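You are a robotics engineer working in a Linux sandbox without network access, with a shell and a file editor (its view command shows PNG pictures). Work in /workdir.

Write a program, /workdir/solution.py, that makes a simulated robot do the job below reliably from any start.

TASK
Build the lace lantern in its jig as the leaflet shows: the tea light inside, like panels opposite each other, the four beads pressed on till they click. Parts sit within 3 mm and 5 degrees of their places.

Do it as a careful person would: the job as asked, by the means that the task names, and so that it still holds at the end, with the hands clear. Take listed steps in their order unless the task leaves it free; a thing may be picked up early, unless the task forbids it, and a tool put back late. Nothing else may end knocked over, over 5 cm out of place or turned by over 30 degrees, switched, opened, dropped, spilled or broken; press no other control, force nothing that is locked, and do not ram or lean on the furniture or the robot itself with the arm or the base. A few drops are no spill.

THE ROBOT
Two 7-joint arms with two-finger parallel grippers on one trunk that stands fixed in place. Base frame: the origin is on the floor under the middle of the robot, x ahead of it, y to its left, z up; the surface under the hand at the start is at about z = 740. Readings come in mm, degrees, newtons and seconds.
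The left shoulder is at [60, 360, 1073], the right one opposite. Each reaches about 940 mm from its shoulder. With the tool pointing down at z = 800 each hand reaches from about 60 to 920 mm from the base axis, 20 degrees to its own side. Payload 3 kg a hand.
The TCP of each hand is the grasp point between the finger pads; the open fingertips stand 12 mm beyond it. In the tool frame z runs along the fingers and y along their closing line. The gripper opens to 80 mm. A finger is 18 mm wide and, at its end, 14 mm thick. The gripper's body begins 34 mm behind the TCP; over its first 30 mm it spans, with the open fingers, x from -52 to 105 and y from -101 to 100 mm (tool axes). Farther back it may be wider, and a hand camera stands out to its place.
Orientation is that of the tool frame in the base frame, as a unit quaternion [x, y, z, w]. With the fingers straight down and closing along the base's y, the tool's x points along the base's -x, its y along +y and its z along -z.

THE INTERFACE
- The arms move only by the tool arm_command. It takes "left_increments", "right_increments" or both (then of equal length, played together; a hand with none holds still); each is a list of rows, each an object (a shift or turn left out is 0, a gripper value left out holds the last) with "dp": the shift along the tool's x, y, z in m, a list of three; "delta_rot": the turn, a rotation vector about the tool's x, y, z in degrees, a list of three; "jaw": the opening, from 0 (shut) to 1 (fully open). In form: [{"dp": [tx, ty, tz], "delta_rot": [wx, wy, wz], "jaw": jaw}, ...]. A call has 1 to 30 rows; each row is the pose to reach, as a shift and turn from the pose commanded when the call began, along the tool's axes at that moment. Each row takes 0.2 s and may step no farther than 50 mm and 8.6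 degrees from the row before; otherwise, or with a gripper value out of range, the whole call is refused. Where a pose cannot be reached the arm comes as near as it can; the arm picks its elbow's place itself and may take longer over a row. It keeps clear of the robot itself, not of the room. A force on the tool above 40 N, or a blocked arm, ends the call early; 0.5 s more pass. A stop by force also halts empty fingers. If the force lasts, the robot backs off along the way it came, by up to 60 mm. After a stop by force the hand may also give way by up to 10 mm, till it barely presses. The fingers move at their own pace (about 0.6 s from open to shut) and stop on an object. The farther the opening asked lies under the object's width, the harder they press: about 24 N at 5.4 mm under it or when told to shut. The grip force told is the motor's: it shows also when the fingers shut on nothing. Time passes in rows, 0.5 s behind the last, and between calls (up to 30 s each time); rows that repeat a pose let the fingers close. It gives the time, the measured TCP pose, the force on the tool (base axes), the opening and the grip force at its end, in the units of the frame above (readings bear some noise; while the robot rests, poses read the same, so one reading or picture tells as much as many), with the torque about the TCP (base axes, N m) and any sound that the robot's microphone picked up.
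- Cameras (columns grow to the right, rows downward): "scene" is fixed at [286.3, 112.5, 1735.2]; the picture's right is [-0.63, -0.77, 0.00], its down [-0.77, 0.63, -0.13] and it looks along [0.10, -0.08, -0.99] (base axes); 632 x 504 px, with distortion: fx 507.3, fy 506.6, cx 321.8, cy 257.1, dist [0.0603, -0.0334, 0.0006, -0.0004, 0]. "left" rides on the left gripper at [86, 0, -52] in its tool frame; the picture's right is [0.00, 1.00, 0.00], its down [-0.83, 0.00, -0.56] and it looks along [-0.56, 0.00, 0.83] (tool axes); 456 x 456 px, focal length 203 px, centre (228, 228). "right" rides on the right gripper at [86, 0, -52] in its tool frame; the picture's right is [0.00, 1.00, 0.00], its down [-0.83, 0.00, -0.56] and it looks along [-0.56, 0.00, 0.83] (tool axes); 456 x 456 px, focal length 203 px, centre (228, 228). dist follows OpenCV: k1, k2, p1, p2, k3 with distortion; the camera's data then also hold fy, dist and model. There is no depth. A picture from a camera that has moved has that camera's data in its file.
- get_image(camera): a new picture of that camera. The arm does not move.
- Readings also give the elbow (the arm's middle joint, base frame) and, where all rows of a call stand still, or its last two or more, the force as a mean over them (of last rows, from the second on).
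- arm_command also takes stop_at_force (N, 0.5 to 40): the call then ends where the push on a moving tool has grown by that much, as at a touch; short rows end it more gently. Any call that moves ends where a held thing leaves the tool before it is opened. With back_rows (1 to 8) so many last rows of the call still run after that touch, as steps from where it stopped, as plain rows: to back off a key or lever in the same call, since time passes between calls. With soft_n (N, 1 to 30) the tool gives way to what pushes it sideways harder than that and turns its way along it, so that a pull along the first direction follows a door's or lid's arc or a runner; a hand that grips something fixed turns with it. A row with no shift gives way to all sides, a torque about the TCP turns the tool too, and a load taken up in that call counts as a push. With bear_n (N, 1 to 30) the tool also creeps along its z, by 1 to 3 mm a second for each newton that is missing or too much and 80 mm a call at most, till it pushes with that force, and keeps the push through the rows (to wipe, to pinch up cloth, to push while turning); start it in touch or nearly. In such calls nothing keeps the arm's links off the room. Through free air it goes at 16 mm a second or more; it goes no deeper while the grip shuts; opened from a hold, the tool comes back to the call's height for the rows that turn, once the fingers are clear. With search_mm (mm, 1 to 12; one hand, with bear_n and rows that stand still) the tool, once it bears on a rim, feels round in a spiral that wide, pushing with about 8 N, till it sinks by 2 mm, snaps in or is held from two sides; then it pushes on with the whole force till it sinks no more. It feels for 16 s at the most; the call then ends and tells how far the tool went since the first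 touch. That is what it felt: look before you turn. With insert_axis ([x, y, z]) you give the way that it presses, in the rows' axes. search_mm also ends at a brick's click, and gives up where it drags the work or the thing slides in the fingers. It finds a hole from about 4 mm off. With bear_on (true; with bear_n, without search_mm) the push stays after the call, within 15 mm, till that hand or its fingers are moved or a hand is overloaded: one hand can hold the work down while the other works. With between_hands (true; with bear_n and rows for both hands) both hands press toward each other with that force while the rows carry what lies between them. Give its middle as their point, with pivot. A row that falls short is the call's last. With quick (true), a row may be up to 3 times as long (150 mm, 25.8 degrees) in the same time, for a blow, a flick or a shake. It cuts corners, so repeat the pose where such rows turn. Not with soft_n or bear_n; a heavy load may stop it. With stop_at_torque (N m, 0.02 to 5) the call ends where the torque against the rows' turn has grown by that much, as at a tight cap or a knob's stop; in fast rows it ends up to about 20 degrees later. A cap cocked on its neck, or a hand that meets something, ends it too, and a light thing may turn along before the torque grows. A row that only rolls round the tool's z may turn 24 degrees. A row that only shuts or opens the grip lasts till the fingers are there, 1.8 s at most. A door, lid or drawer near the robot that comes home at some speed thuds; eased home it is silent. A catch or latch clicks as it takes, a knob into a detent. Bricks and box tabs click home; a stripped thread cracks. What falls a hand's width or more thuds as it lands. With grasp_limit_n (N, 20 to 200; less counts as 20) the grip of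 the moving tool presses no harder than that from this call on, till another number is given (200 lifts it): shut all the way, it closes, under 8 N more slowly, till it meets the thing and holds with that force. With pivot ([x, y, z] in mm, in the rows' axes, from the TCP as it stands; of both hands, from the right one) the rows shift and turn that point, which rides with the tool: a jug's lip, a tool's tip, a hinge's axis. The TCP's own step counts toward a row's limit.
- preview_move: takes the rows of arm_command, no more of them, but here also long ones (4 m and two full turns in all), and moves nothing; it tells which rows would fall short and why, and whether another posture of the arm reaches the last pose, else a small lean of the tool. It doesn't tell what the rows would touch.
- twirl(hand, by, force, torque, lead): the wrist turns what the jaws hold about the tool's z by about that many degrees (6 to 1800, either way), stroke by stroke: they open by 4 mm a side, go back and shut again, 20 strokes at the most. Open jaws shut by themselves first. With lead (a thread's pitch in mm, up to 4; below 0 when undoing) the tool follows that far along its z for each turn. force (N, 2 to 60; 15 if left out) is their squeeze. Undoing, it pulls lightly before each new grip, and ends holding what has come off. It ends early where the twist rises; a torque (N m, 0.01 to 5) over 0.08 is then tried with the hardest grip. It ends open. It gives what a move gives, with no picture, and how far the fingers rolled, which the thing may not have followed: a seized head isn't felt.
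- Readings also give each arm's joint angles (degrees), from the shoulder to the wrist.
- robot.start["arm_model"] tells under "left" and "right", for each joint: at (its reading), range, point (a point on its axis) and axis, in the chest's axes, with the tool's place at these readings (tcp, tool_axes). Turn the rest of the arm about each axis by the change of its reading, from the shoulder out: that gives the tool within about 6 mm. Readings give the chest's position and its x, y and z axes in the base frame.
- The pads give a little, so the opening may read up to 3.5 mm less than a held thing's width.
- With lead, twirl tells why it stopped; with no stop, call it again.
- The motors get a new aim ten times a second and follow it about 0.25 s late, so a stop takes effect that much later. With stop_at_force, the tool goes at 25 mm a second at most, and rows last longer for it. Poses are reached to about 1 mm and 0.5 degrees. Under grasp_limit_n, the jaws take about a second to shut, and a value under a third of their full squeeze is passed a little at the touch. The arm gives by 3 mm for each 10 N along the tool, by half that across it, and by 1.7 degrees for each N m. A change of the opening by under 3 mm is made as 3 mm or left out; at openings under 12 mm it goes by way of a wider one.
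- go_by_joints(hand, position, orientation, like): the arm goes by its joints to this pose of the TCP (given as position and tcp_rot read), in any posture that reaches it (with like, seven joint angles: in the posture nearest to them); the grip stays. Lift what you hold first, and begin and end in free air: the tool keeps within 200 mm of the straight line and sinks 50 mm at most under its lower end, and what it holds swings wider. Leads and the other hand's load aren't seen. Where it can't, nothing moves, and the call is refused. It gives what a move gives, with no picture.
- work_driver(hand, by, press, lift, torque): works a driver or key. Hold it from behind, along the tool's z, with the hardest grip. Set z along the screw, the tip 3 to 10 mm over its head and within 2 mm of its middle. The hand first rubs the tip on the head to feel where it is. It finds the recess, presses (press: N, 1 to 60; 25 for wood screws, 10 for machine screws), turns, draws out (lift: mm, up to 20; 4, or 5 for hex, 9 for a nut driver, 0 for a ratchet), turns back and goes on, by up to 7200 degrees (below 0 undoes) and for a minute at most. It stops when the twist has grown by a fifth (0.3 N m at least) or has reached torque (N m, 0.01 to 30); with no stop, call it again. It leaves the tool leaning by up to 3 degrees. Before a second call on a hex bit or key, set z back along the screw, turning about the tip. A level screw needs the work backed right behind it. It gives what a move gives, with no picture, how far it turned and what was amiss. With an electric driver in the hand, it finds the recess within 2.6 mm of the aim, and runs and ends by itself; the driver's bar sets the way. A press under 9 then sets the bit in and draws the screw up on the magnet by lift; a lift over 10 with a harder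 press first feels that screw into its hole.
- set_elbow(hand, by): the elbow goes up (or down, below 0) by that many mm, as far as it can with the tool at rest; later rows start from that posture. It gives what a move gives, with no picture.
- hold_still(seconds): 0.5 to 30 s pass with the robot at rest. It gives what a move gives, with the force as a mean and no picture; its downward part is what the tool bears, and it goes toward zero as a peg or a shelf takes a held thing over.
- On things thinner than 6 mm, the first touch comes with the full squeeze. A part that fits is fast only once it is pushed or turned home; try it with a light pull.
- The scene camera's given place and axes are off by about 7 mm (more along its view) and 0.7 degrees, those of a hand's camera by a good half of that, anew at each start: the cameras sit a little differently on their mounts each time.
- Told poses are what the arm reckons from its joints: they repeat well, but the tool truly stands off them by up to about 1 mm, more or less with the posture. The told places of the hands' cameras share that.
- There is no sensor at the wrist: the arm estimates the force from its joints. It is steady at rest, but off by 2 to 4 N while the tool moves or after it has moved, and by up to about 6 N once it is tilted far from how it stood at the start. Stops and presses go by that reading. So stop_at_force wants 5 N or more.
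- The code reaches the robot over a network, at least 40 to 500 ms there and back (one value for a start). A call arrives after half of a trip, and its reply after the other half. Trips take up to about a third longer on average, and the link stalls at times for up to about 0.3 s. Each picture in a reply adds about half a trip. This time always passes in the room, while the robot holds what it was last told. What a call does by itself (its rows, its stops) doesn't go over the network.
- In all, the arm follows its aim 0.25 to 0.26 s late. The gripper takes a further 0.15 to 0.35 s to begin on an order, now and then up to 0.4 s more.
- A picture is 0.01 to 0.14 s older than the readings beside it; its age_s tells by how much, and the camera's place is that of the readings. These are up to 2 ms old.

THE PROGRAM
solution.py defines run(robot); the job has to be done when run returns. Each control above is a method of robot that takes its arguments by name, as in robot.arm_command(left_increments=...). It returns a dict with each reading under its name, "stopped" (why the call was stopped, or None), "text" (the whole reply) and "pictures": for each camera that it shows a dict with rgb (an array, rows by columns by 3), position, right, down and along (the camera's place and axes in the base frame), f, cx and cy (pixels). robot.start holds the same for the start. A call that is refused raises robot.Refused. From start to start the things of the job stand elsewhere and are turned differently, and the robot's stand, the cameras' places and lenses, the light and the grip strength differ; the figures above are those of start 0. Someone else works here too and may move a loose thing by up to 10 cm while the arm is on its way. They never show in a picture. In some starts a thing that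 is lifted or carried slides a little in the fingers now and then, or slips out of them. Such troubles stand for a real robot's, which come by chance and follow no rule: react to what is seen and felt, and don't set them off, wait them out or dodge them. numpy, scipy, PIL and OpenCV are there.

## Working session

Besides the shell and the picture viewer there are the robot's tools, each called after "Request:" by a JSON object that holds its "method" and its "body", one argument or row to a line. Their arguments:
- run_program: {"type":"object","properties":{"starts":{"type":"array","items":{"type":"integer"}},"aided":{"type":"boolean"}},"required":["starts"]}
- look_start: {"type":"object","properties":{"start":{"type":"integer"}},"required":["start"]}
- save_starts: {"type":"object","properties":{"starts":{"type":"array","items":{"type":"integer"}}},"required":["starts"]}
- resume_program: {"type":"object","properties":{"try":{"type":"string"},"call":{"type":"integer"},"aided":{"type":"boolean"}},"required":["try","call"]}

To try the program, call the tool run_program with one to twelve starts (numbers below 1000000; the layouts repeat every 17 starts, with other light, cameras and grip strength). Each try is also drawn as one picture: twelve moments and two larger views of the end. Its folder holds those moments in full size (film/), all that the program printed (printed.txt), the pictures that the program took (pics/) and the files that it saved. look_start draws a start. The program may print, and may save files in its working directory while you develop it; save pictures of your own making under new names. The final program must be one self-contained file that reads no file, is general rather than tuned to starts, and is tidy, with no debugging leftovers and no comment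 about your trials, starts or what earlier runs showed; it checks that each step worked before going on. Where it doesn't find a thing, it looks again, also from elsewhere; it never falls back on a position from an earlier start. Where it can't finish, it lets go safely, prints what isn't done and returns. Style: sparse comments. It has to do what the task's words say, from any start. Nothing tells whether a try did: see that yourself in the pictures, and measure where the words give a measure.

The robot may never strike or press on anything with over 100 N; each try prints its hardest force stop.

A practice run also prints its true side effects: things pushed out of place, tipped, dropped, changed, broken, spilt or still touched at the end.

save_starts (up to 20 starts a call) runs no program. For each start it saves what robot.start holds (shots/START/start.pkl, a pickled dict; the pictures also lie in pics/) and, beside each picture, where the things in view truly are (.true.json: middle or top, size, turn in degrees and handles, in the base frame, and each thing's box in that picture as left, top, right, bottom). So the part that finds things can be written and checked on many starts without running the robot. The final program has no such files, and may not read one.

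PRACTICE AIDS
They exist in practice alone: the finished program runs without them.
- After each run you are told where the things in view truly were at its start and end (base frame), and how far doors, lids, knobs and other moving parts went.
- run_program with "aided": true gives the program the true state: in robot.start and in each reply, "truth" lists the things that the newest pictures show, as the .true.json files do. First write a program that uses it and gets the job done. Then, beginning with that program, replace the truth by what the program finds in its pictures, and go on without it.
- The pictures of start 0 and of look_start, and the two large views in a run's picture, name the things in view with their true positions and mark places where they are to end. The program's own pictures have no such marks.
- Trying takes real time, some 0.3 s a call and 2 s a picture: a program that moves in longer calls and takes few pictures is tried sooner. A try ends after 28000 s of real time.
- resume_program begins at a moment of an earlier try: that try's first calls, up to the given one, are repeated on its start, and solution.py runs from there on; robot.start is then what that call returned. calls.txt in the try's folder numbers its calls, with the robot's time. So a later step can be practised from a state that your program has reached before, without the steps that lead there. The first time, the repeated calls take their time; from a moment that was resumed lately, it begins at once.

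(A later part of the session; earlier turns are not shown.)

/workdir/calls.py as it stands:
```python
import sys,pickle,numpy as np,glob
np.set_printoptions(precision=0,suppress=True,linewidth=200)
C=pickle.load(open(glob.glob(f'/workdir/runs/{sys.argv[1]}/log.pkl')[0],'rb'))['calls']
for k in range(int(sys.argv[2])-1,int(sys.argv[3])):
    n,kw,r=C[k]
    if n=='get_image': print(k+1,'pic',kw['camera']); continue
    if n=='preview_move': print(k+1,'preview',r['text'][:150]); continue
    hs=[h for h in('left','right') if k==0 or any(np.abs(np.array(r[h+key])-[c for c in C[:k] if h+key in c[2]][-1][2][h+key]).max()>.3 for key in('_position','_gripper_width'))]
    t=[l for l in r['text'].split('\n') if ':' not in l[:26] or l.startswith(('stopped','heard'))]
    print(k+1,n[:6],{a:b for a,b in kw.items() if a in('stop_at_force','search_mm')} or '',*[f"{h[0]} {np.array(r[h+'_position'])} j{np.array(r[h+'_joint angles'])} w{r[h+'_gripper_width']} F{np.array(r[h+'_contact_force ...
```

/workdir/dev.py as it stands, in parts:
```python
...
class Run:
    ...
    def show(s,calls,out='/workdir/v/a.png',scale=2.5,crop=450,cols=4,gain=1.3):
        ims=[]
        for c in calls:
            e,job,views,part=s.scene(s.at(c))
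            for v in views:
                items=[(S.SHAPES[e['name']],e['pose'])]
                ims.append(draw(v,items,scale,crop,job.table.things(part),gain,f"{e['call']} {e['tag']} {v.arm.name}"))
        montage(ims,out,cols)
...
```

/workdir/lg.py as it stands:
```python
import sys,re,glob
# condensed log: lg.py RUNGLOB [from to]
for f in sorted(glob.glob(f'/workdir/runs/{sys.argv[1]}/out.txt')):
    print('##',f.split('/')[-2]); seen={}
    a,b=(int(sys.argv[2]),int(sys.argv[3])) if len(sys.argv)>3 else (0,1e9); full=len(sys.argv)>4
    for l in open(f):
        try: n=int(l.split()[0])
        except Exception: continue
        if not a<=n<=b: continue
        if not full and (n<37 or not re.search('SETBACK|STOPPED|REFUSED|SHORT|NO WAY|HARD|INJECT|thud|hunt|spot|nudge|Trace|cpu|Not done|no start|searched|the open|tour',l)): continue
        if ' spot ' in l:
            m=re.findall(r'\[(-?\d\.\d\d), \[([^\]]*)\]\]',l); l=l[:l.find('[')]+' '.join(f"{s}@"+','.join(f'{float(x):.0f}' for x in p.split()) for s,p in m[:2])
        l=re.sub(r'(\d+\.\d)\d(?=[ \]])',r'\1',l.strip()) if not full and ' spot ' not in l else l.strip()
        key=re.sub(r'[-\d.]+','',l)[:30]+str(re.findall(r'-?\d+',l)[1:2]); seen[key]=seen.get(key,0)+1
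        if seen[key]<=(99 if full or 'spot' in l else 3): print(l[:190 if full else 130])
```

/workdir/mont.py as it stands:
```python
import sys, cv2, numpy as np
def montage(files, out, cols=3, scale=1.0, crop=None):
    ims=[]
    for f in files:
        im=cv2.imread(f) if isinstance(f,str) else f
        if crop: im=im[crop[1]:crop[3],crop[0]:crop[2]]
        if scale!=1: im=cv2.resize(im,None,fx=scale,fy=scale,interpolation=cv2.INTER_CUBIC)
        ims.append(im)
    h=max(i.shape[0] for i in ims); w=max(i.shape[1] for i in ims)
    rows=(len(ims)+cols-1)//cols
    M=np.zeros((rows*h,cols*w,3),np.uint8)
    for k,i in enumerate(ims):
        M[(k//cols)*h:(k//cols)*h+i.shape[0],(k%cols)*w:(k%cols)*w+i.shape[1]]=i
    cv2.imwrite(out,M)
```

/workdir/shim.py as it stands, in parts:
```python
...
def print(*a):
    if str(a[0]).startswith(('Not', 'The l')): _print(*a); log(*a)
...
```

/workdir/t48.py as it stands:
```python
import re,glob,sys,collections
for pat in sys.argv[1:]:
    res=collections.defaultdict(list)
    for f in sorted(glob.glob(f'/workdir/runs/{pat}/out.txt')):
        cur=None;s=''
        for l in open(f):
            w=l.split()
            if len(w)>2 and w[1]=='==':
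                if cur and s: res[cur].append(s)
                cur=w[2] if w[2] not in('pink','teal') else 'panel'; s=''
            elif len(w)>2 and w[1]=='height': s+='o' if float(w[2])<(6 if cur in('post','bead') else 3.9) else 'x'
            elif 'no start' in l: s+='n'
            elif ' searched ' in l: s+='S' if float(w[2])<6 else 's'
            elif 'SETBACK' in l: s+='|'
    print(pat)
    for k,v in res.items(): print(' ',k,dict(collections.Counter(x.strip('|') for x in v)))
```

Request:
{"method": "run_program", "body": {
  "starts": [116,117,118,119,120,121,122,123,125,127]
}}

```text
start 116: the program ran to its end; ended at 835 s after 534 calls; force stops 0; side effects: none; picture: runs/035_start116/film.png
truly, at the start (base frame, mm): lantern post middle [564.0, 115.0, 813.0], turned -90.0 degrees; lantern post middle [564.0, 175.0, 813.0], turned -90.0 degrees; lantern post middle [504.0, 115.0, 813.0], turned -90.0 degrees; lantern post middle [504.0, 175.0, 813.0], turned -90.0 degrees; pink lace panel middle [579.0, -175.0, 796.0], turned -90.0 degrees; pink lace panel middle [475.0, -175.0, 796.0], turned -90.0 degrees; teal lace panel middle [527.0, -175.0, 796.0], turned -90.0 degrees; teal lace panel middle [423.0, -175.0, 796.0], turned -90.0 degrees; battery tea light middle [413.0, 99.0, 767.0], turned -37.0 degrees; lantern top frame middle [394.0, 215.0, 760.0], turned -90.0 degrees; lantern roof middle [517.0, -347.0, 771.0], turned -76.0 degrees; pearl end bead middle [305.0, 196.0, 749.0], turned 17.0 degrees; pearl end bead middle [594.0, -95.0, 757.0], turned 75.0 degrees; pearl end bead middle [347.0, 132.0, 757.0], turned 64.0 degrees; pearl end bead middle [382.0, -135.0, 757.0], turned 143.0 degrees; lantern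 base middle [504.0, -15.0, 757.0], turned -90.0 degrees
truly, at the end (base frame, mm): lantern post middle [463.0, -57.0, 817.0], turned -90.0 degrees; lantern post middle [547.0, 27.0, 817.0], turned -180.0 degrees; lantern post middle [546.0, -57.0, 817.0], turned -90.0 degrees; lantern post middle [463.0, 27.0, 817.0], turned -90.0 degrees; pink lace panel middle [546.0, -15.0, 814.0], turned -90.0 degrees; pink lace panel middle [462.0, -15.0, 814.0], turned -90.0 degrees; teal lace panel middle [504.0, -57.0, 814.0], turned 0.0 degrees; teal lace panel middle [505.0, 27.0, 814.0], turned 180.0 degrees; lantern top frame middle [504.0, -15.0, 868.0], turned -91.0 degrees; lantern roof middle [504.0, -14.0, 888.0], turned 0.0 degrees; pearl end bead middle [463.0, 27.0, 881.0], turned -28.0 degrees; pearl end bead middle [546.0, -57.0, 881.0], turned 91.0 degrees; pearl end bead middle [547.0, 27.0, 881.0], turned 26.0 degrees; pearl end bead middle [462.0, -57.0, 881.0], turned -123.0 degrees
The lantern is built.

start 117: the program ran to its end; ended at 1135 s after 686 calls; force stops 0; side effects: none; picture: runs/035_start117/film.png
truly, at the start (base frame, mm): lantern post middle [564.0, 215.0, 813.0], turned -90.0 degrees; lantern post middle [564.0, 275.0, 813.0], turned -90.0 degrees; lantern post middle [504.0, 215.0, 813.0], turned -90.0 degrees; lantern post middle [504.0, 275.0, 813.0], turned -90.0 degrees; pink lace panel middle [579.0, -75.0, 796.0], turned -90.0 degrees; pink lace panel middle [475.0, -75.0, 796.0], turned -90.0 degrees; teal lace panel middle [527.0, -75.0, 796.0], turned -90.0 degrees; teal lace panel middle [423.0, -75.0, 796.0], turned -90.0 degrees; battery tea light middle [372.0, 97.0, 767.0],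 turned 110.0 degrees; lantern top frame middle [394.0, 315.0, 760.0], turned -90.0 degrees; lantern roof middle [405.0, -233.0, 771.0], turned -159.0 degrees; pearl end bead middle [498.0, -37.0, 757.0], turned 87.0 degrees; pearl end bead middle [666.0, -40.0, 748.0], turned 88.0 degrees; pearl end bead middle [587.0, 84.0, 757.0], turned -30.0 degrees; pearl end bead middle [668.0, 41.0, 748.0], turned -92.0 degrees; lantern base middle [504.0, 85.0, 757.0], turned -90.0 degrees
truly, at the end (base frame, mm): lantern post middle [463.0, 128.0, 817.0], turned -90.0 degrees; lantern post middle [463.0, 44.0, 817.0], turned -90.0 degrees; lantern post middle [547.0, 128.0, 817.0], turned -90.0 degrees; lantern post middle [547.0, 43.0, 817.0], turned -90.0 degrees; pink lace panel middle [463.0, 86.0, 814.0], turned -90.0 degrees; teal lace panel middle [505.0, 128.0, 814.0], turned 0.0 degrees; teal lace panel middle [506.0, 43.0, 814.0], turned 179.0 degrees; lantern top frame middle [505.0, 86.0, 868.0], turned -90.0 degrees; lantern roof middle [504.0, 86.0, 888.0], turned -90.0 degrees; pearl end bead middle [463.0, 128.0, 881.0], turned 97.0 degrees; pearl end bead middle [547.0, 43.0, 881.0], turned 64.0 degrees; pearl end bead middle [547.0, 128.0, 881.0], turned -44.0 degrees; pearl end bead middle [463.0, 44.0, 881.0], turned 40.0 degrees
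The lantern is built.

start 118: the program ran to its end; ended at 753 s after 523 calls; force stops 0; side effects: none; picture: runs/035_start118/film.png
truly, at the start (base frame, mm): lantern post middle [564.0, 165.0, 813.0], turned -90.0 degrees; lantern post middle [564.0, 225.0, 813.0], turned -90.0 degrees; lantern post middle [504.0, 165.0, 813.0], turned -90.0 degrees; lantern post middle [504.0, 225.0, 813.0], turned -90.0 degrees; pink lace panel middle [579.0, -125.0, 796.0], turned -90.0 degrees; pink lace panel middle [475.0, -125.0, 796.0], turned -90.0 degrees; teal lace panel middle [527.0, -125.0, 796.0], turned -90.0 degrees; teal lace panel middle [423.0, -125.0, 796.0], turned -90.0 degrees; battery tea light middle [374.0, 105.0, 767.0], turned -90.0 degrees; lantern top frame middle [394.0, 265.0, 760.0], turned -90.0 degrees; lantern roof middle [415.0, -305.0, 771.0], turned -24.0 degrees; pearl end bead middle [501.0, -75.0, 757.0], turned 113.0 degrees; pearl end bead middle [577.0, -192.0, 757.0], turned 40.0 degrees; pearl end bead middle [322.0, 28.0, 757.0], turned 75.0 degrees; pearl end bead middle [332.0, -48.0, 757.0], turned -179.0 degrees; lantern leaflet middle [770.0, 9.0, 873.0], turned -81.0 degrees
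truly, at the end (base frame, mm): lantern post middle [463.0, 77.0, 817.0], turned -91.0 degrees; lantern post middle [463.0, -7.0, 817.0], turned -89.0 degrees; lantern post middle [547.0, 77.0, 817.0], turned -90.0 degrees; lantern post middle [547.0, -7.0, 817.0], turned -90.0 degrees; pink lace panel middle [462.0, 35.0, 814.0], turned -90.0 degrees; teal lace panel middle [505.0, 76.0, 814.0], turned -180.0 degrees; teal lace panel middle [506.0, -7.0, 814.0], turned -180.0 degrees; lantern top frame middle [504.0, 35.0, 868.0], turned -90.0 degrees; lantern roof middle [504.0, 35.0, 888.0], turned 0.0 degrees; pearl end bead middle [463.0, 77.0, 881.0], turned 128.0 degrees; pearl end bead middle [547.0, -7.0, 881.0], turned 70.0 degrees; pearl end bead middle [463.0, -7.0, 881.0], turned 61.0 degrees; pearl end bead middle [547.0, 77.0, 881.0], turned -179.0 degrees
The lantern is built.

start 119: the program ran to its end; ended at 659 s after 385 calls; force stops 0; side effects: none; picture: runs/035_start119/film.png
truly, at the start (base frame, mm): lantern post middle [564.0, 115.0, 813.0], turned -90.0 degrees; lantern post middle [564.0, 175.0, 813.0], turned -90.0 degrees; lantern post middle [504.0, 115.0, 813.0], turned -90.0 degrees; lantern post middle [504.0, 175.0, 813.0], turned -90.0 degrees; pink lace panel middle [579.0, -175.0, 796.0], turned -90.0 degrees; pink lace panel middle [475.0, -175.0, 796.0], turned -90.0 degrees; teal lace panel middle [527.0, -175.0, 796.0], turned -90.0 degrees; teal lace panel middle [423.0, -175.0, 796.0], turned -90.0 degrees; battery tea light middle [388.0, -24.0, 767.0], turned 102.0 degrees; lantern top frame middle [394.0, 215.0, 760.0], turned -90.0 degrees; lantern roof middle [548.0, -306.0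, 771.0], turned 118.0 degrees; pearl end bead middle [623.0, 61.0, 749.0], turned 47.0 degrees; pearl end bead middle [455.0, 134.0, 757.0], turned -22.0 degrees; pearl end bead middle [342.0, 110.0, 757.0], turned -60.0 degrees; pearl end bead middle [337.0, -244.0, 757.0], turned 175.0 degrees; lantern leaflet middle [781.0, -99.0, 873.0], turned -93.0 degrees
truly, at the end (base frame, mm): lantern post middle [546.0, 28.0, 817.0], turned -90.0 degrees; lantern post middle [546.0, -56.0, 817.0], turned -89.0 degrees; lantern post middle [617.0, 19.0, 759.0], turned -99.0 degrees; lantern post middle [462.0, -57.0, 817.0], turned -90.0 degrees; pink lace panel middle [579.0, -175.0, 796.0], turned -90.0 degrees; pink lace panel middle [475.0, -175.0, 796.0], turned -90.0 degrees; teal lace panel middle [527.0, -175.0, 796.0], turned -90.0 degrees; teal lace panel middle [423.0, -175.0, 796.0], turned -90.0 degrees; battery tea light middle [503.0, -16.0, 779.0], turned 40.0 degrees; lantern top frame middle [394.0, 215.0, 760.0], turned -90.0 degrees; lantern roof middle [548.0, -306.0, 771.0], turned 118.0 degrees; pearl end bead middle [623.0, 61.0, 749.0], turned 47.0 degrees; pearl end bead middle [455.0, 134.0, 757.0], turned -22.0 degrees; pearl end bead middle [342.0, 110.0, 757.0], turned -60.0 degrees; pearl end bead middle [337.0, -244.0, 757.0], turned 175.0 degrees
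Not done: post, pink panel, pink panel, teal panel, teal panel, frame, bead, bead, bead, bead, roof

start 120: the program ran to its end; ended at 1245 s after 784 calls; force stops 0; side effects: none; picture: runs/035_start120/film.png
truly, at the start (base frame, mm): lantern post middle [564.0, 115.0, 813.0], turned -90.0 degrees; lantern post middle [564.0, 175.0, 813.0], turned -90.0 degrees; lantern post middle [504.0, 115.0, 813.0], turned -90.0 degrees; lantern post middle [504.0, 175.0, 813.0], turned -90.0 degrees; pink lace panel middle [579.0, -175.0, 796.0], turned -90.0 degrees; pink lace panel middle [475.0, -175.0, 796.0], turned -90.0 degrees; teal lace panel middle [527.0, -175.0, 796.0], turned -90.0 degrees; teal lace panel middle [423.0, -175.0, 796.0], turned -90.0 degrees; battery tea light middle [373.0, 25.0, 767.0], turned 12.0 degrees; lantern top frame middle [394.0, 215.0, 760.0], turned -90.0 degrees; lantern roof middle [463.0, -325.0, 771.0], turned -158.0 degrees; pearl end bead middle [607.0, 37.0, 757.0], turned 30.0 degrees; pearl end bead middle [534.0, -239.0, 757.0], turned 50.0 degrees; pearl end bead middle [305.0, -259.0, 749.0], turned -133.0 degrees; pearl end bead middle [367.0, -78.0, 757.0], turned 111.0 degrees; lantern base middle [504.0, -15.0, 757.0], turned -90.0 degrees
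truly, at the end (base frame, mm): lantern post middle [463.0, 27.0, 817.0], turned -90.0 degrees; lantern post middle [463.0, -57.0, 817.0], turned -89.0 degrees; lantern post middle [547.0, 27.0, 817.0], turned -90.0 degrees; lantern post middle [547.0, -57.0, 817.0], turned -90.0 degrees; pink lace panel middle [463.0, -15.0, 814.0], turned -90.0 degrees; teal lace panel middle [506.0, -57.0, 814.0], turned -180.0 degrees; teal lace panel middle [505.0, 27.0, 814.0], turned 180.0 degrees; lantern top frame middle [504.0, -15.0, 868.0], turned -90.0 degrees; lantern roof middle [505.0, -16.0, 888.0], turned -180.0 degrees; pearl end bead middle [546.0, 27.0, 882.0], turned -91.0 degrees; pearl end bead middle [547.0, -57.0, 882.0], turned 51.0 degrees; pearl end bead middle [463.0, 27.0, 881.0], turned -57.0 degrees; pearl end bead middle [463.0, -57.0, 882.0], turned 127.0 degrees
The lantern is built.

start 121: the program ran to its end; ended at 824 s after 585 calls; force stops 0; side effects: none; picture: runs/035_start121/film.png
truly, at the start (base frame, mm): lantern post middle [664.0, 165.0, 813.0], turned -90.0 degrees; lantern post middle [664.0, 225.0, 813.0], turned -90.0 degrees; lantern post middle [604.0, 165.0, 813.0], turned -90.0 degrees; lantern post middle [604.0, 225.0, 813.0], turned -90.0 degrees; pink lace panel middle [679.0, -125.0, 796.0], turned -90.0 degrees; pink lace panel middle [575.0, -125.0, 796.0], turned -90.0 degrees; teal lace panel middle [627.0, -125.0, 796.0], turned -90.0 degrees; teal lace panel middle [523.0, -125.0, 796.0], turned -90.0 degrees; battery tea light middle [475.0, 132.0, 767.0], turned 69.0 degrees; lantern top frame middle [494.0, 265.0, 760.0], turned -90.0 degrees; lantern roof middle [475.0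, -251.0, 771.0], turned -33.0 degrees; pearl end bead middle [689.0, 11.0, 757.0], turned 169.0 degrees; pearl end bead middle [439.0, -179.0, 757.0], turned 117.0 degrees; pearl end bead middle [520.0, -44.0, 757.0], turned 76.0 degrees; pearl end bead middle [422.0, -70.0, 757.0], turned -9.0 degrees; lantern base middle [604.0, 35.0, 757.0], turned -90.0 degrees
truly, at the end (base frame, mm): lantern post middle [562.0, 77.0, 817.0], turned -90.0 degrees; lantern post middle [647.0, -7.0, 817.0], turned -90.0 degrees; lantern post middle [646.0, 77.0, 817.0], turned -90.0 degrees; lantern post middle [562.0, -7.0, 817.0], turned -91.0 degrees; pink lace panel middle [646.0, 35.0, 814.0], turned -90.0 degrees; pink lace panel middle [563.0, 35.0, 814.0], turned -90.0 degrees; teal lace panel middle [605.0, 77.0, 814.0], turned 180.0 degrees; teal lace panel middle [605.0, -7.0, 814.0], turned -180.0 degrees; lantern top frame middle [604.0, 35.0, 868.0], turned -90.0 degrees; lantern roof middle [604.0, 36.0, 888.0], turned 0.0 degrees; pearl end bead middle [562.0, -7.0, 881.0], turned 50.0 degrees; pearl end bead middle [562.0, 77.0, 881.0], turned 132.0 degrees; pearl end bead middle [647.0, -7.0, 881.0], turned -25.0 degrees; pearl end bead middle [646.0, 77.0, 881.0], turned 22.0 degrees
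The lantern is built.

start 122: the program ran to its end; ended at 779 s after 549 calls; force stops 0; side effects: none; picture: runs/035_start122/film.png
truly, at the start (base frame, mm): lantern post middle [614.0, 165.0, 813.0], turned -90.0 degrees; lantern post middle [614.0, 225.0, 813.0], turned -90.0 degrees; lantern post middle [554.0, 165.0, 813.0], turned -90.0 degrees; lantern post middle [554.0, 225.0, 813.0], turned -90.0 degrees; pink lace panel middle [629.0, -125.0, 796.0], turned -90.0 degrees; pink lace panel middle [525.0, -125.0, 796.0], turned -90.0 degrees; teal lace panel middle [577.0, -125.0, 796.0], turned -90.0 degrees; teal lace panel middle [473.0, -125.0, 796.0], turned -90.0 degrees; battery tea light middle [504.0, 133.0, 767.0], turned -172.0 degrees; lantern top frame middle [444.0, 265.0, 760.0], turned -90.0 degrees; lantern roof middle [547.0, -261.0, 771.0], turned -19.0 degrees; pearl end bead middle [368.0, -171.0, 757.0], turned 5.0 degrees; pearl end bead middle [444.0, -37.0, 757.0], turned 99.0 degrees; pearl end bead middle [355.0, -28.0, 749.0], turned 117.0 degrees; pearl end bead middle [397.0, -288.0, 757.0], turned 147.0 degrees; lantern base middle [554.0, 35.0, 757.0], turned -90.0 degrees
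truly, at the end (base frame, mm): lantern post middle [512.0, -6.0, 817.0], turned -90.0 degrees; lantern post middle [596.0, 78.0, 817.0], turned -180.0 degrees; lantern post middle [596.0, -6.0, 817.0], turned -90.0 degrees; lantern post middle [513.0, 77.0, 817.0], turned -90.0 degrees; pink lace panel middle [596.0, 36.0, 814.0], turned -90.0 degrees; pink lace panel middle [513.0, 36.0, 814.0], turned -90.0 degrees; teal lace panel middle [555.0, 78.0, 814.0], turned 180.0 degrees; teal lace panel middle [554.0, -6.0, 814.0], turned 180.0 degrees; lantern top frame middle [554.0, 36.0, 868.0], turned -91.0 degrees; lantern roof middle [553.0, 36.0, 888.0], turned 0.0 degrees; pearl end bead middle [512.0, -6.0, 881.0], turned 40.0 degrees; pearl end bead middle [596.0, -6.0, 882.0], turned 174.0 degrees; pearl end bead middle [513.0, 77.0, 882.0], turned -109.0 degrees; pearl end bead middle [596.0, 78.0, 881.0], turned -137.0 degrees
The lantern is built.

start 123: the program ran to its end; ended at 856 s after 610 calls; force stops 0; side effects: none; picture: runs/035_start123/film.png
truly, at the start (base frame, mm): lantern post middle [564.0, 165.0, 813.0], turned -90.0 degrees; lantern post middle [564.0, 225.0, 813.0], turned -90.0 degrees; lantern post middle [504.0, 165.0, 813.0], turned -90.0 degrees; lantern post middle [504.0, 225.0, 813.0], turned -90.0 degrees; pink lace panel middle [579.0, -125.0, 796.0], turned -90.0 degrees; pink lace panel middle [475.0, -125.0, 796.0], turned -90.0 degrees; teal lace panel middle [527.0, -125.0, 796.0], turned -90.0 degrees; teal lace panel middle [423.0, -125.0, 796.0], turned -90.0 degrees; battery tea light middle [409.0, 159.0, 767.0], turned 53.0 degrees; lantern top frame middle [394.0, 265.0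, 760.0], turned -90.0 degrees; lantern roof middle [548.0, -258.0, 771.0], turned 179.0 degrees; pearl end bead middle [595.0, -31.0, 757.0], turned 68.0 degrees; pearl end bead middle [339.0, -138.0, 757.0], turned 75.0 degrees; pearl end bead middle [430.0, -60.0, 757.0], turned -12.0 degrees; pearl end bead middle [500.0, -93.0, 757.0], turned -66.0 degrees; lantern base middle [504.0, 35.0, 757.0], turned -90.0 degrees
truly, at the end (base frame, mm): lantern post middle [462.0, -6.0, 817.0], turned -90.0 degrees; lantern post middle [546.0, 78.0, 817.0], turned -179.0 degrees; lantern post middle [546.0, -6.0, 817.0], turned -90.0 degrees; lantern post middle [462.0, 78.0, 817.0], turned -90.0 degrees; pink lace panel middle [546.0, 35.0, 814.0], turned -90.0 degrees; pink lace panel middle [462.0, 36.0, 814.0], turned -90.0 degrees; teal lace panel middle [504.0, 78.0, 814.0], turned -180.0 degrees; teal lace panel middle [504.0, -6.0, 814.0], turned -179.0 degrees; lantern top frame middle [504.0, 35.0, 868.0], turned -90.0 degrees; lantern roof middle [503.0, 35.0, 888.0], turned 180.0 degrees; pearl end bead middle [546.0, -6.0, 881.0], turned 128.0 degrees; pearl end bead middle [546.0, 78.0, 881.0], turned 134.0 degrees; pearl end bead middle [462.0, -6.0, 881.0], turned 31.0 degrees; pearl end bead middle [462.0, 78.0, 881.0], turned -64.0 degrees
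The lantern is built.

start 125: the program ran to its end; ended at 988 s after 626 calls; force stops 0; side effects: none; picture: runs/035_start125/film.png
truly, at the start (base frame, mm): lantern post middle [614.0, 165.0, 813.0], turned -90.0 degrees; lantern post middle [614.0, 225.0, 813.0], turned -90.0 degrees; lantern post middle [554.0, 165.0, 813.0], turned -90.0 degrees; lantern post middle [554.0, 225.0, 813.0], turned -90.0 degrees; pink lace panel middle [629.0, -125.0, 796.0], turned -90.0 degrees; pink lace panel middle [525.0, -125.0, 796.0], turned -90.0 degrees; teal lace panel middle [577.0, -125.0, 796.0], turned -90.0 degrees; teal lace panel middle [473.0, -125.0, 796.0], turned -90.0 degrees; battery tea light middle [437.0, 146.0, 767.0], turned 132.0 degrees; lantern top frame middle [444.0, 265.0, 760.0], turned -90.0 degrees; lantern roof middle [480.0, -261.0, 771.0], turned 14.0 degrees; pearl end bead middle [635.0, -225.0, 757.0], turned 4.0 degrees; pearl end bead middle [719.0, 92.0, 748.0], turned 59.0 degrees; pearl end bead middle [355.0, 2.0, 749.0], turned -99.0 degrees; pearl end bead middle [542.0, -54.0, 757.0], turned 178.0 degrees; lantern base middle [554.0, 35.0, 757.0], turned -90.0 degrees
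truly, at the end (base frame, mm): lantern post middle [513.0, 77.0, 817.0], turned -92.0 degrees; lantern post middle [597.0, -6.0, 817.0], turned -90.0 degrees; lantern post middle [596.0, 77.0, 817.0], turned -90.0 degrees; lantern post middle [513.0, -6.0, 817.0], turned -90.0 degrees; pink lace panel middle [597.0, 35.0, 814.0], turned -90.0 degrees; pink lace panel middle [512.0, 35.0, 814.0], turned -90.0 degrees; teal lace panel middle [555.0, 78.0, 814.0], turned -180.0 degrees; teal lace panel middle [555.0, -7.0, 814.0], turned -180.0 degrees; lantern top frame middle [554.0, 36.0, 868.0], turned -90.0 degrees; lantern roof middle [555.0, 36.0, 888.0], turned 90.0 degrees; pearl end bead middle [597.0, -6.0, 882.0], turned 34.0 degrees; pearl end bead middle [596.0, 77.0, 881.0], turned 23.0 degrees; pearl end bead middle [513.0, 77.0, 882.0], turned 170.0 degrees; pearl end bead middle [513.0, -6.0, 881.0], turned 102.0 degrees
The lantern is built.

start 127: the program ran to its end; ended at 923 s after 551 calls; force stops 0; side effects: none; picture: runs/035_start127/film.png
truly, at the start (base frame, mm): lantern post middle [514.0, 165.0, 813.0], turned -90.0 degrees; lantern post middle [514.0, 225.0, 813.0], turned -90.0 degrees; lantern post middle [454.0, 165.0, 813.0], turned -90.0 degrees; lantern post middle [454.0, 225.0, 813.0], turned -90.0 degrees; pink lace panel middle [529.0, -125.0, 796.0], turned -90.0 degrees; pink lace panel middle [425.0, -125.0, 796.0], turned -90.0 degrees; teal lace panel middle [477.0, -125.0, 796.0], turned -90.0 degrees; teal lace panel middle [373.0, -125.0, 796.0], turned -90.0 degrees; battery tea light middle [373.0, 143.0, 767.0], turned 22.0 degrees; lantern top frame middle [344.0, 265.0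, 760.0], turned -90.0 degrees; lantern roof middle [467.0, -266.0, 771.0], turned -103.0 degrees; pearl end bead middle [309.0, 91.0, 757.0], turned -148.0 degrees; pearl end bead middle [448.0, -125.0, 757.0], turned -164.0 degrees; pearl end bead middle [379.0, -59.0, 757.0], turned 133.0 degrees; lantern base middle [454.0, 35.0, 757.0], turned -90.0 degrees; lantern leaflet middle [740.0, 21.0, 873.0], turned -81.0 degrees
truly, at the end (base frame, mm): lantern post middle [412.0, 78.0, 817.0], turned -90.0 degrees; lantern post middle [412.0, -6.0, 817.0], turned -90.0 degrees; lantern post middle [496.0, 78.0, 817.0], turned -90.0 degrees; lantern post middle [497.0, -6.0, 817.0], turned -90.0 degrees; pink lace panel middle [496.0, 36.0, 814.0], turned -89.0 degrees; pink lace panel middle [412.0, 36.0, 814.0], turned -90.0 degrees; teal lace panel middle [454.0, 78.0, 814.0], turned 0.0 degrees; teal lace panel middle [455.0, -7.0, 814.0], turned -180.0 degrees; lantern top frame middle [454.0, 36.0, 868.0], turned -90.0 degrees; lantern roof middle [454.0, 36.0, 888.0], turned -90.0 degrees; pearl end bead middle [412.0, 78.0, 881.0], turned -123.0 degrees; pearl end bead middle [497.0, -6.0, 882.0], turned -178.0 degrees; pearl end bead middle [496.0, 78.0, 881.0], turned -74.0 degrees; pearl end bead middle [412.0, -6.0, 881.0], turned 14.0 degrees
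The lantern is built.
```

```bash
cd /workdir; python3 t48.py '035_*'; python3 lg.py '035_*' | grep -v 'NO WAY' | grep -v 'searched\|it sank' | cut -c1-170
```

```text
035_*
  tea {'o': 10}
  post {'o': 34, 'xS': 4, 'xsxS|o': 1, '': 1}
  panel {'o': 36}
  frame {'o': 9}
  bead {'o': 35, 'xsxsxsxsxsxsxsxs|o': 1}
  roof {'o': 8, 'xo': 1}
## 035_start116
47 spot bead 0.45@-199,211,-26,0,0,-0 0.45@-199,211,-26,0,0,-0
265 SETBACK teal panel it is no longer where it was
268 hunt teal panel [ 23.7 -160.3 29.7 ]
276 spot teal panel 0.60@23,-160,-18,-0,0,90 0.59@24,-160,-18,-0,0,90
534 cpu 75.6 276.14
## 035_start117
48 spot bead 0.44@172,-125,-18,-126,2,126 0.41@172,-125,-18,-126,2,127
56 spot bead 0.30@167,-44,-26,0,-0,0 0.30@159,-44,-18,-1,90,1
92 into the open bead [ -5.7 -121.8 -8.1] None
92 into the open bead [83.1 -0.8 -8.2] 4.17
124 spot bead 0.63@-150,-0,-18,-0,0,0 0.63@-150,-0,-18,0,0,-75
124 into the open bead [ -5.7 -121.8 -8.1] None
124 into the open bead [ 161.7 -125. -18. ] None
124 into the open bead [167.1 -43.7 -16.2] 4.01
156 spot bead 0.81@-159,82,-10,13,89,-13 0.78@-159,82,-10,13,89,-13
156 into the open bead [ -5.7 -121.8 -8.1] None
156 into the open bead [ 161.7 -125. -18. ] None
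156 into the open bead [-150.1 79.3 -9.8 ] 12.33
185 spot bead 0.63@-154,-80,-18,-0,0,0 0.60@-154,-80,-18,-0,0,0
185 into the open bead [ 161.7 -125. -18. ] None
350 into the open bead [ 161.7 -125. -18. ] 12.77
377 spot bead 0.77@56,299,-18,0,0,-0 0.74@56,299,-18,0,0,-0
602 nudge bead [ -5.7 -121.8 -8.1] right 40.0 [ 21.2 -145.7 -2.8 -127.2 127.2 0. ] [ 21.2 -118.7 -2.8] [ -5.7 -101.8 -8.1]
620 spot bead 0.66@-5,-102,-18,0,0,0 0.66@-5,-102,-18,-0,-0,0
686 cpu 93.2 274.76
## 035_start118
523 cpu 64.8 274.40
## 035_start119
48 spot bead 0.38@119,75,-26,0,0,-0 0.38@119,75,-26,0,-0,-0
153 STOPPED left stopped in row 3 (left hand): the held thing left the tool; the commanded pose is now the measured one [ 0.4 130.
153 SETBACK post it slipped out of the fingers
157 hunt post [-64.6 127.0 -18. ] [ 51.7 130.9 78.0] [ 18.3 158.8 -4.5 ] [ 0.4 130.0 0. ] [ 0.4 130. 47.5]
165 spot post 0.40@-17,130,1,-134,-0,120 0.02@4,131,-4,-0,-0,-3
175 STOPPED left stopped (left hand): the held thing left the tool; the commanded pose is now the measured one [ 49.5 68.3 144.5]
175 SETBACK post it slipped out of the fingers
178 hunt post [ 42.8 63.9 -18. ] [ 85.2 159.4 -18. ] [ 1.5 -13.4 12.4] [49.5 68.3 0. ] [ 60.3 129.9 47.5 ]
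187 spot post 0.45@38,103,8,90,-5,-2 -0.00@39,42,0,0,-0,-2
187 into the open post [-68.5 129.9 -4.5] 4.29
213 spot post 0.43@-99,-1,-10,-127,-0,127 0.39@-99,-5,-7,-49,-80,49
252 SETBACK post it does not sit in its place
267 spot post 0.38@155,44,-26,-72,-45,98 0.05@42,43,0,-1,2,-175
267 into the open post [34.5 51.1 7.6] 4.82
294 spot post 0.43@-112,1,-10,-127,0,127 0.39@-103,1,-10,69,-70,-69
322 into the open post [105.9 43.6 -10.7] None
322 nudge post [105.9 43.6 -10.7] left 80.0 [149.8 117.6 -3. 0. 180. -0. ] [149.8 90.6 -3. ] [105.9 35.4 -10.7]
340 spot post 0.47@63,41,4,8,103,-7 0.44@155,25,-26,-74,-36,88
340 into the open post [112.5 32.9 -7.5] None
340 SETBACK post the hand cannot get at it
351 spot post 0.49@63,41,4,8,103,-7 0.45@63,41,4,136,-8,107
351 into the open post [112.6 32.8 -7.6] None
351 SETBACK post the hand cannot get at it
362 spot post 0.49@63,41,4,8,103,-7 0.42@158,27,-23,-71,-46,80
362 into the open post [112.6 33.0 -7.7] None
362 SETBACK post the hand cannot get at it
373 spot post 0.49@63,41,4,8,103,-7 0.46@63,41,4,-74,87,-69
384 spot post 0.49@63,41,4,8,103,-7 0.42@146,27,-16,-63,-53,68
385 Not done: post, pink panel, pink panel, teal panel, teal panel, frame, bead, bead, bead, bead, roof
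385 cpu 100.4 284.14
## 035_start120
52 spot bead 0.53@103,52,-18,0,-0,-0 0.53@103,52,-18,0,-0,-0
61 spot bead 0.42@-200,-244,-26,-0,0,-0 0.41@-200,-244,-26,-0,0,-0
95 into the open bead [102.8 51.9 -8.1] 2.86
128 spot bead 0.80@-149,41,-18,-0,0,0 0.80@-149,41,-18,-0,0,-75
326 SETBACK teal panel it is no longer where it was
329 hunt teal panel [ 23.6 -160.0 29.9]
337 spot teal panel 0.60@23,-160,-18,-0,-0,90 0.58@24,-161,-18,-2,-0,90
381 HEARD [heard: thud]
381 STOPPED right stopped (right hand): the held thing left the tool; the commanded pose is now the measured one [ 17.4 -102.7 214
381 SETBACK teal panel it slipped out of the fingers
384 hunt teal panel [ 89.3 -91.1 -18. ] [-50.2 43.5 43.1] [ 17.4 -102.7 0. ] [ 21.0 -159.9 29.6]
392 spot teal panel 0.69@130,-88,-11,63,-63,-55 0.17@102,-123,-18,-0,-0,7
392 into the open teal panel [ 83.2 -96.7 -6.6] 8.60
419 spot teal panel 0.71@17,265,-16,42,101,101 0.71@86,332,-17,-42,-101,101
590 SETBACK bead it would not go in
609 spot bead 0.69@31,-223,-18,-0,-0,0 0.66@31,-223,-18,-0,-0,0
744 HEARD [heard: thud]
744 STOPPED right stopped (right hand): the held thing left the tool; the commanded pose is now the measured one [ -9.4 -246.9 133
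744 SETBACK roof it slipped out of the fingers
748 hunt roof [ -3.4 -253.5 -18. ] [41.9 26.8 50.9] [42.2 14.8 22.6] [ -9.4 -246.9 0. ] [ -43.1 -310.3 5.7]
756 spot roof 0.62@-17,-270,-18,0,-0,33 0.59@-17,-270,-18,0,-1,33
784 cpu 107.2 291.51
## 035_start121
68 into the open bead [-83.9 -78.8 -8.1] 6.74
96 spot bead 0.78@-151,0,-18,-0,0,0 0.77@-151,0,-18,0,0,-45
96 into the open bead [ 84.9 -24. -8.3] 5.27
127 spot bead 0.78@-151,79,-18,-0,0,0 0.78@-151,79,-18,-0,-0,-105
480 SETBACK bead it is no longer where it was
484 hunt bead [-181.6 -104.9 -8.3]
492 spot bead 0.57@-182,-105,-18,0,0,0 0.57@-182,-105,-18,0,0,0
585 cpu 70.3 266.49
## 035_start122
47 spot bead 0.47@-186,-206,-18,0,0,0 0.47@-186,-206,-18,0,0,-0
56 spot bead 0.35@-199,-63,-26,-0,0,-0 0.35@-199,-63,-26,-0,0,-0
416 SETBACK bead it is no longer where it was
420 hunt bead [-120.1 -196.4 -18. ] [41.0 27.7 29.2 ] [ 41.0 -11.1 61.8] [-185.7 -206.1 -8.3 ]
428 spot bead 0.65@-116,-198,-18,0,0,0 0.62@-116,-198,-18,0,0,0
549 cpu 76.6 281.97
## 035_start123
70 into the open bead [-73.8 -94.8 -8. ] None
70 into the open bead [ -3.8 -127.8 -8.0] None
70 into the open bead [ 91.1 -65.9 -8.2] 4.37
101 spot bead 0.67@-150,-0,-18,0,0,0 0.67@-150,-0,-18,0,0,0
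101 into the open bead [-73.8 -94.8 -8. ] None
101 into the open bead [ -3.8 -127.8 -8.0] None
138 into the open bead [-73.8 -94.8 -8. ] None
138 into the open bead [ -3.8 -127.8 -8.0] None
356 into the open bead [-73.8 -94.8 -8. ] 5.94
389 spot bead 0.81@-150,79,-18,0,0,60 0.81@-150,79,-18,-0,0,0
522 nudge bead [ -3.8 -127.8 -8.0] right 40.0 [ 23.2 -151.8 -2.8 -127.2 127.2 0. ] [ 23.2 -124.8 -2.8] [ -3.8 -107.8 -8.0]
540 spot bead 0.65@-4,-109,-18,0,0,0 0.65@-4,-109,-18,0,0,-0
610 cpu 79.2 281.88
## 035_start125
49 spot bead 0.47@173,52,-18,-110,29,111 0.47@173,52,-18,-110,30,110
60 spot bead 0.35@-199,-33,-26,0,0,0 0.35@-199,-33,-26,0,0,0
92 into the open bead [-11.8 -89.0 -8.2] None
92 into the open bead [164.9 57.2 -17.8] 4.60
121 spot bead 0.82@-158,68,-10,39,83,-39 0.82@-158,68,-10,39,84,-39
121 into the open bead [-11.8 -89.0 -8.2] None
121 into the open bead [-151.9 60.4 -9.9 ] 7.44
146 spot bead 0.81@56,304,-18,0,0,-0 0.78@56,304,-18,0,0,-0
146 into the open bead [-11.8 -89.0 -8.2] None
403 into the open bead [-11.8 -89.0 -8.2] 7.64
433 spot bead 0.76@-150,60,-18,0,0,-0 0.76@-150,60,-18,0,-0,-45
626 cpu 79.4 276.26
## 035_start127
70 into the open bead [-74.9 -94.0 -8.1] None
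103 into the open bead [-74.9 -94.0 -8.1] None
136 into the open bead [-74.9 -94.0 -8.1] None
328 into the open bead [-74.9 -94.0 -8.1] 6.53
357 spot bead 0.74@-150,-40,-18,0,-0,0 0.74@-149,-40,-18,0,0,-165
551 cpu 77.3 274.18
```

View /workdir/runs/035_start119/film.png

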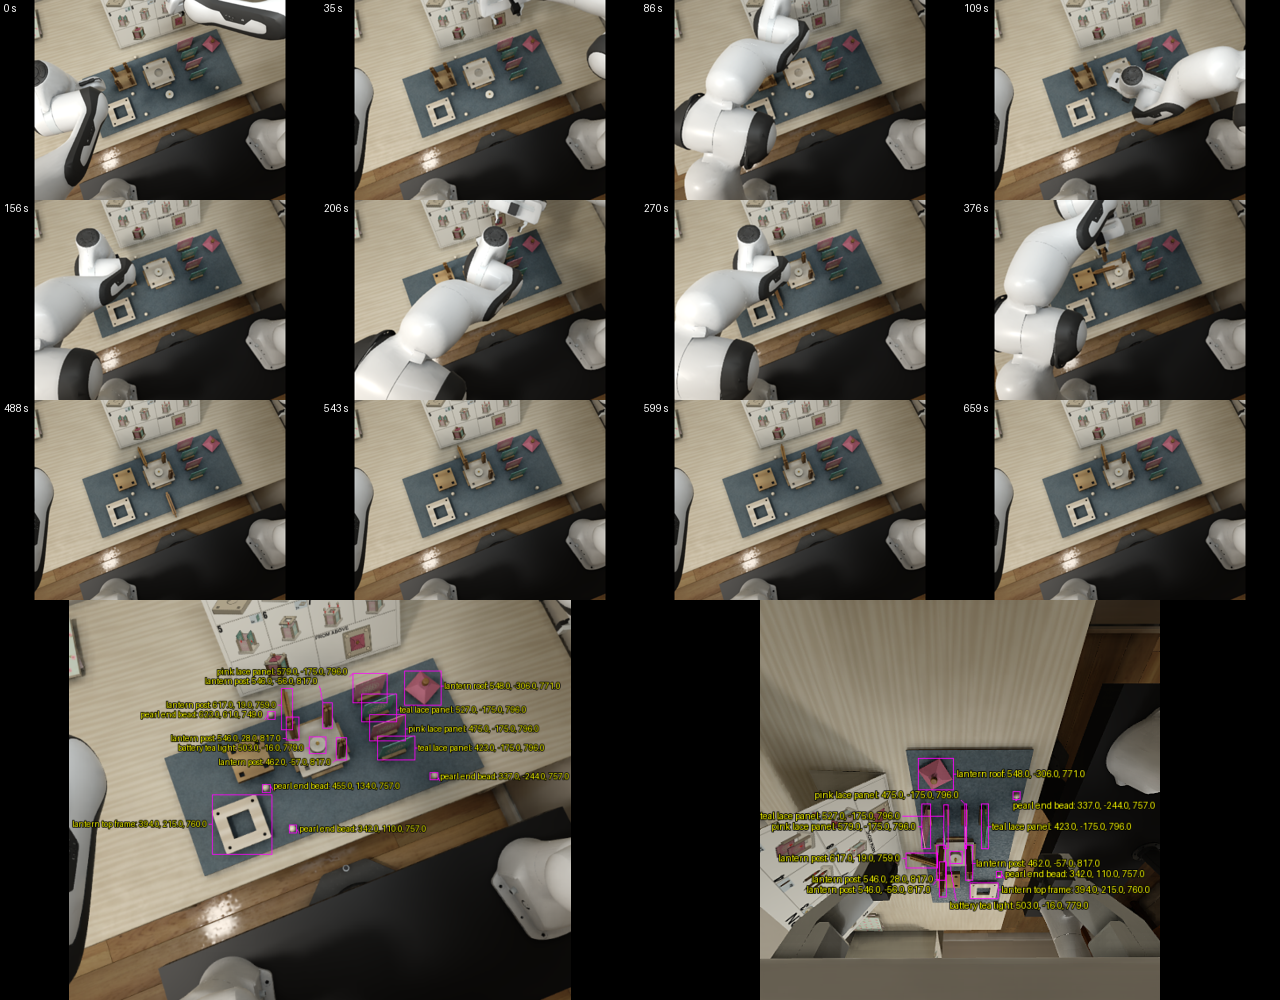

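```bash
cd /workdir; python3 lg.py '035_start119' 213 267 full | grep -v 'NO WAY' | cut -c1-230;  python3 calls.py 035_start119 228 252 | cut -c1-130; python3 lg.py '035_start120' 500 590 full | grep -v 'NO WAY\|check frame' | cut -c1-200; python3 - <<'E'
from dev import *
R=Run('035_start119'); print([(e['call'],e['tag']) for e in R.kept if 213<e['call']<270])
R.show([e['call'] for e in R.kept if 213<e['call']<254],scale=2.5,crop=400,cols=4,gain=1.3)
E
```

```text
## 035_start119
213 spot post 0.43@-99,-1,-10,-127,-0,127 0.39@-99,-5,-7,-49,-80,49
213 plan post left 11.48 34 [-150.24 -0.65 -10.13] grip [-8.91 0. 82.12] lean [49.9 40. ]
219 hover 0.43 0.35 [ 0.09 -0.17 0. -0.03 -0.01 -0.06] nearby [0.21, [-71.32 -0.15 0.03]]
222 grip 15.70 [ 0.48 0.06 0.44 0. -0.25 0.13]
228 watch 13.51 13.51 [ -28.29 -221.38 155.36] [ 18. -2. 1. 146. 85. 38. -128.]
231 held 0.42 [-0.32 0.46 0.4 0.03 0.08 -0.28] 0.42 [-0.93 0.51 0.2 0.03 0.63 -0.37]
235 held 0.36 [-0.52 0.26 -0.06 -0.05 -0.49 -0.25] 0.43 [-4.17 0.25 -4.88 -0.07 -0.64 -0.2 ]
238 height 10.97
239 searched 9.49 [-3.09 1.56 9.49 -0.45 -0.18 -0.97]
242 held 0.26 [-1.2 0.66 0.53 0.1 -0.76 -0.09] 0.27 [-5.82 0.71 -6.76 0.12 -2.76 -0.07]
245 held 0.28 [-0.44 0.55 -0.13 0.03 -0.32 -0.26] 0.27 [-3.89 0.57 -5. 0.05 -0.49 -0.24]
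247 height 10.66
248 STOPPED left stopped in row 3 (left hand): it sank and bears again, or is held from two sides; the commanded pose is now th [56.03 40.35 72.91]
248 searched -1.41 [-2.18 1.15 -1.41 -0.33 -0.55 -0.66]
252 check post -0.07 [-0.04 0.17 0.03 1.07 1.06 -0.49]
252 placed -0.07
252 SETBACK post it does not sit in its place
267 spot post 0.38@155,44,-26,-72,-45,98 0.05@42,43,0,-1,2,-175
267 into the open post [34.57 51.16 7.66] 4.82
267 plan post left 4.82 34 [34.57 51.16 7.66] grip [-0. 6. 10.] lean [2.27 0.03]
228 go_by_  r [ 501. -143.  952.] j[  18.   -2.    1.  146.   85.   38. -128.] w79.9 F[-0.  1.  0.] 
229 preview every row is in reach
230 pic left
231 pic right
232 arm_co  l [557.  27. 873.] j[  25.   45.    3.   80.   16.   91. -157.] w15.7 F[-2.  1. 19.] left joints allow a turn about th
233 arm_co  l [557.  27. 868.] j[  25.   45.    3.   81.   16.   90. -157.] w15.5 F[ 1. -0. 21.] left joints allow a turn about th
234 pic left
235 pic right
236 arm_co  l [556.  27. 857.] j[  26.   46.    3.   81.   15.   89. -157.] w15.7 F[ 0. -0. 22.] left joints allow a turn about th
237 arm_co  l [556.  27. 856.] j[  25.   46.    3.   82.   15.   89. -157.] w15.7 F[-1. -1. 21.] left joints allow a turn about th
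238 arm_co {'stop_at_force': 6} l [556.  27. 852.] j[  25.   46.    4.   81.   15.   88. -157.] w15.7 F[-2.  0.  2.] left joints a
239 arm_co {'search_mm': 3} l [559.  25. 850.] j[  24.   48.    6.   79.   13.   89. -156.] w15.7 F[-1.  2.  7.] left joints allow
240 arm_co  l [558.  25. 871.] j[  23.   45.    6.   80.   14.   90. -155.] w15.7 F[-0. -1.  0.] left joints allow a turn about th
241 pic left
242 pic right
243 arm_co  l [557.  28. 860.] j[  23.   45.    6.   83.   14.   87. -156.] w15.7 F[-1. -2.  3.] left joints allow a turn about th
244 pic left
245 pic right
246 arm_co  l [557.  27. 855.] j[  23.   46.    6.   82.   13.   87. -156.] w15.7 F[-0. -1.  4.] left joints allow a turn about th
247 arm_co {'stop_at_force': 6} l [558.  27. 851.] j[  23.   46.    6.   82.   13.   87. -156.] w15.7 F[-0. -1.  2.] left joints a
248 arm_co {'search_mm': 3} l [560.  26. 839.] j[  23.   48.    7.   80.   12.   87. -156.] w15.7 F[-1. -0.  3.] left joints allow
249 arm_co  l [560.  26. 839.] j[  23.   48.    7.   80.   12.   87. -156.] w27.5 F[-1. -1.  3.] left joints allow a turn about th
250 arm_co  l [560.  26. 883.] j[  22.   44.    8.   80.   12.   91. -155.] w27.5 F[-1. -0.  1.] left joints allow a turn about th
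251 pic left
252 pic right
## 035_start120
502 watch 1.73 2.38 [112.21 220.71 238.24] [ 10. 11. 3. 115. 53. 68. -120.]
505 held 0.14 [-0.3 -0.01 -0.77 0.01 -0.01 -0. ] 0.14 [-0.28 -0.02 -0.81 0.01 0. -0. ]
508 held 0.09 [-0.23 -0.07 -0.05 0. -0.02 -0. ] 0.11 [-0.34 0.09 -0.22 0. -0.15 -0. ]
510 height 9.25
511 searched 9.45 [ 1.17 -2.3 9.45 0.16 -0.27 -0.83]
515 held 0.09 [ 0.71 -0.37 0.3 0.03 0.03 0. ] 0.05 [ 0.94 -0.42 0.21 0.04 0.02 0. ]
518 held 0.06 [-0.32 -0.24 -0.14 0.03 -0.03 -0. ] 0.04 [-2.02 -0.15 0.98 0.02 -0.36 0. ]
523 height 9.18
524 searched 9.18 [ 1.28 -3.4 9.18 -0.19 -0.07 -1.05]
528 held 0.08 [ 0.22 -0.31 0.16 0.02 0.01 -0. ] 0.03 [ 1.1 -0.36 -0.1 0.04 0.33 -0. ]
531 held 0.05 [-0.34 -0.34 -0.17 0.02 -0.03 0. ] 0.05 [-1.96 -0.32 0.69 0.01 -0.18 0. ]
535 height 9.20
536 searched 9.20 [-1.13 -1.2 9.2 0.07 -0.18 0.47]
540 held 0.03 [ 0.52 0.09 0.38 0.01 0.02 -0. ] -0.07 [ 1.33 0.07 1.99 0.01 0.2 -0. ]
543 held 0.07 [-0.51 -0.16 -0.58 -0. -0.02 0. ] 0.07 [-1.39 -0.18 -0.17 -0. -0.1 0. ]
545 height 9.40
546 searched 9.50 [-1.78 -0.46 9.5 -0.38 -0.4 -1.2 ]
550 held 0.03 [ 0.43 0.11 0.14 -0. 0. 0. ] 0.03 [ 0.98 0.11 -0.11 0. 0.06 0. ]
553 held 0.11 [-0.27 -0.29 -0.3 0.01 -0.01 -0. ] 0.08 [-0.97 -0.38 0.1 0.02 -0.22 0. ]
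556 height 9.57
557 searched 9.67 [ 1.49 -2.8 9.67 -0.15 -0.06 -1.06]
561 held 0.09 [ 0.46 0.05 0.11 -0. 0.01 -0. ] 0.05 [ 0.91 0.09 -0.17 -0.01 0.04 -0. ]
564 held 0.12 [-0.09 -0.41 -0.11 0.01 -0. -0. ] 0.07 [-1.39 -0.55 0.65 0.02 -0.22 0. ]
567 height 9.56
568 searched 9.56 [ 0.79 -2.57 9.56 -0.05 -0.18 -1.09]
572 held 0.06 [ 0.5 -0.25 0.16 0.01 0.03 -0. ] 0.05 [ 0.48 -0.31 0.17 0.02 -0.01 0. ]
575 held 0.08 [ 0.15 -0.08 -0.3 0. 0.02 -0. ] 0.09 [ 0.49 -0.07 -0.48 0. 0.03 -0. ]
577 height 9.80
578 searched 9.70 [-1.21 -0.45 9.7 0.15 -0.38 -1.2 ]
582 held 0.09 [ 0.06 0.05 0.23 0. -0.01 -0. ] 0.09 [-0.01 0.04 0.2 0. -0.22 0. ]
585 held -0.10 [ 0.59 -0.13 0.43 -0.01 0.01 0. ] 0.10 [ 0.35 -0.11 -2.04 -0. 0.15 0. ]
587 height 11.41
588 searched 11.61 [ 1.25 -3.13 11.61 -0.11 0.11 -0.87]
590 SETBACK bead it would not go in
[(219, 'hover'), (231, 'measure'), (235, 'measure'), (242, 'measure'), (245, 'measure'), (252, 'placed'), (267, 'examine')]
```

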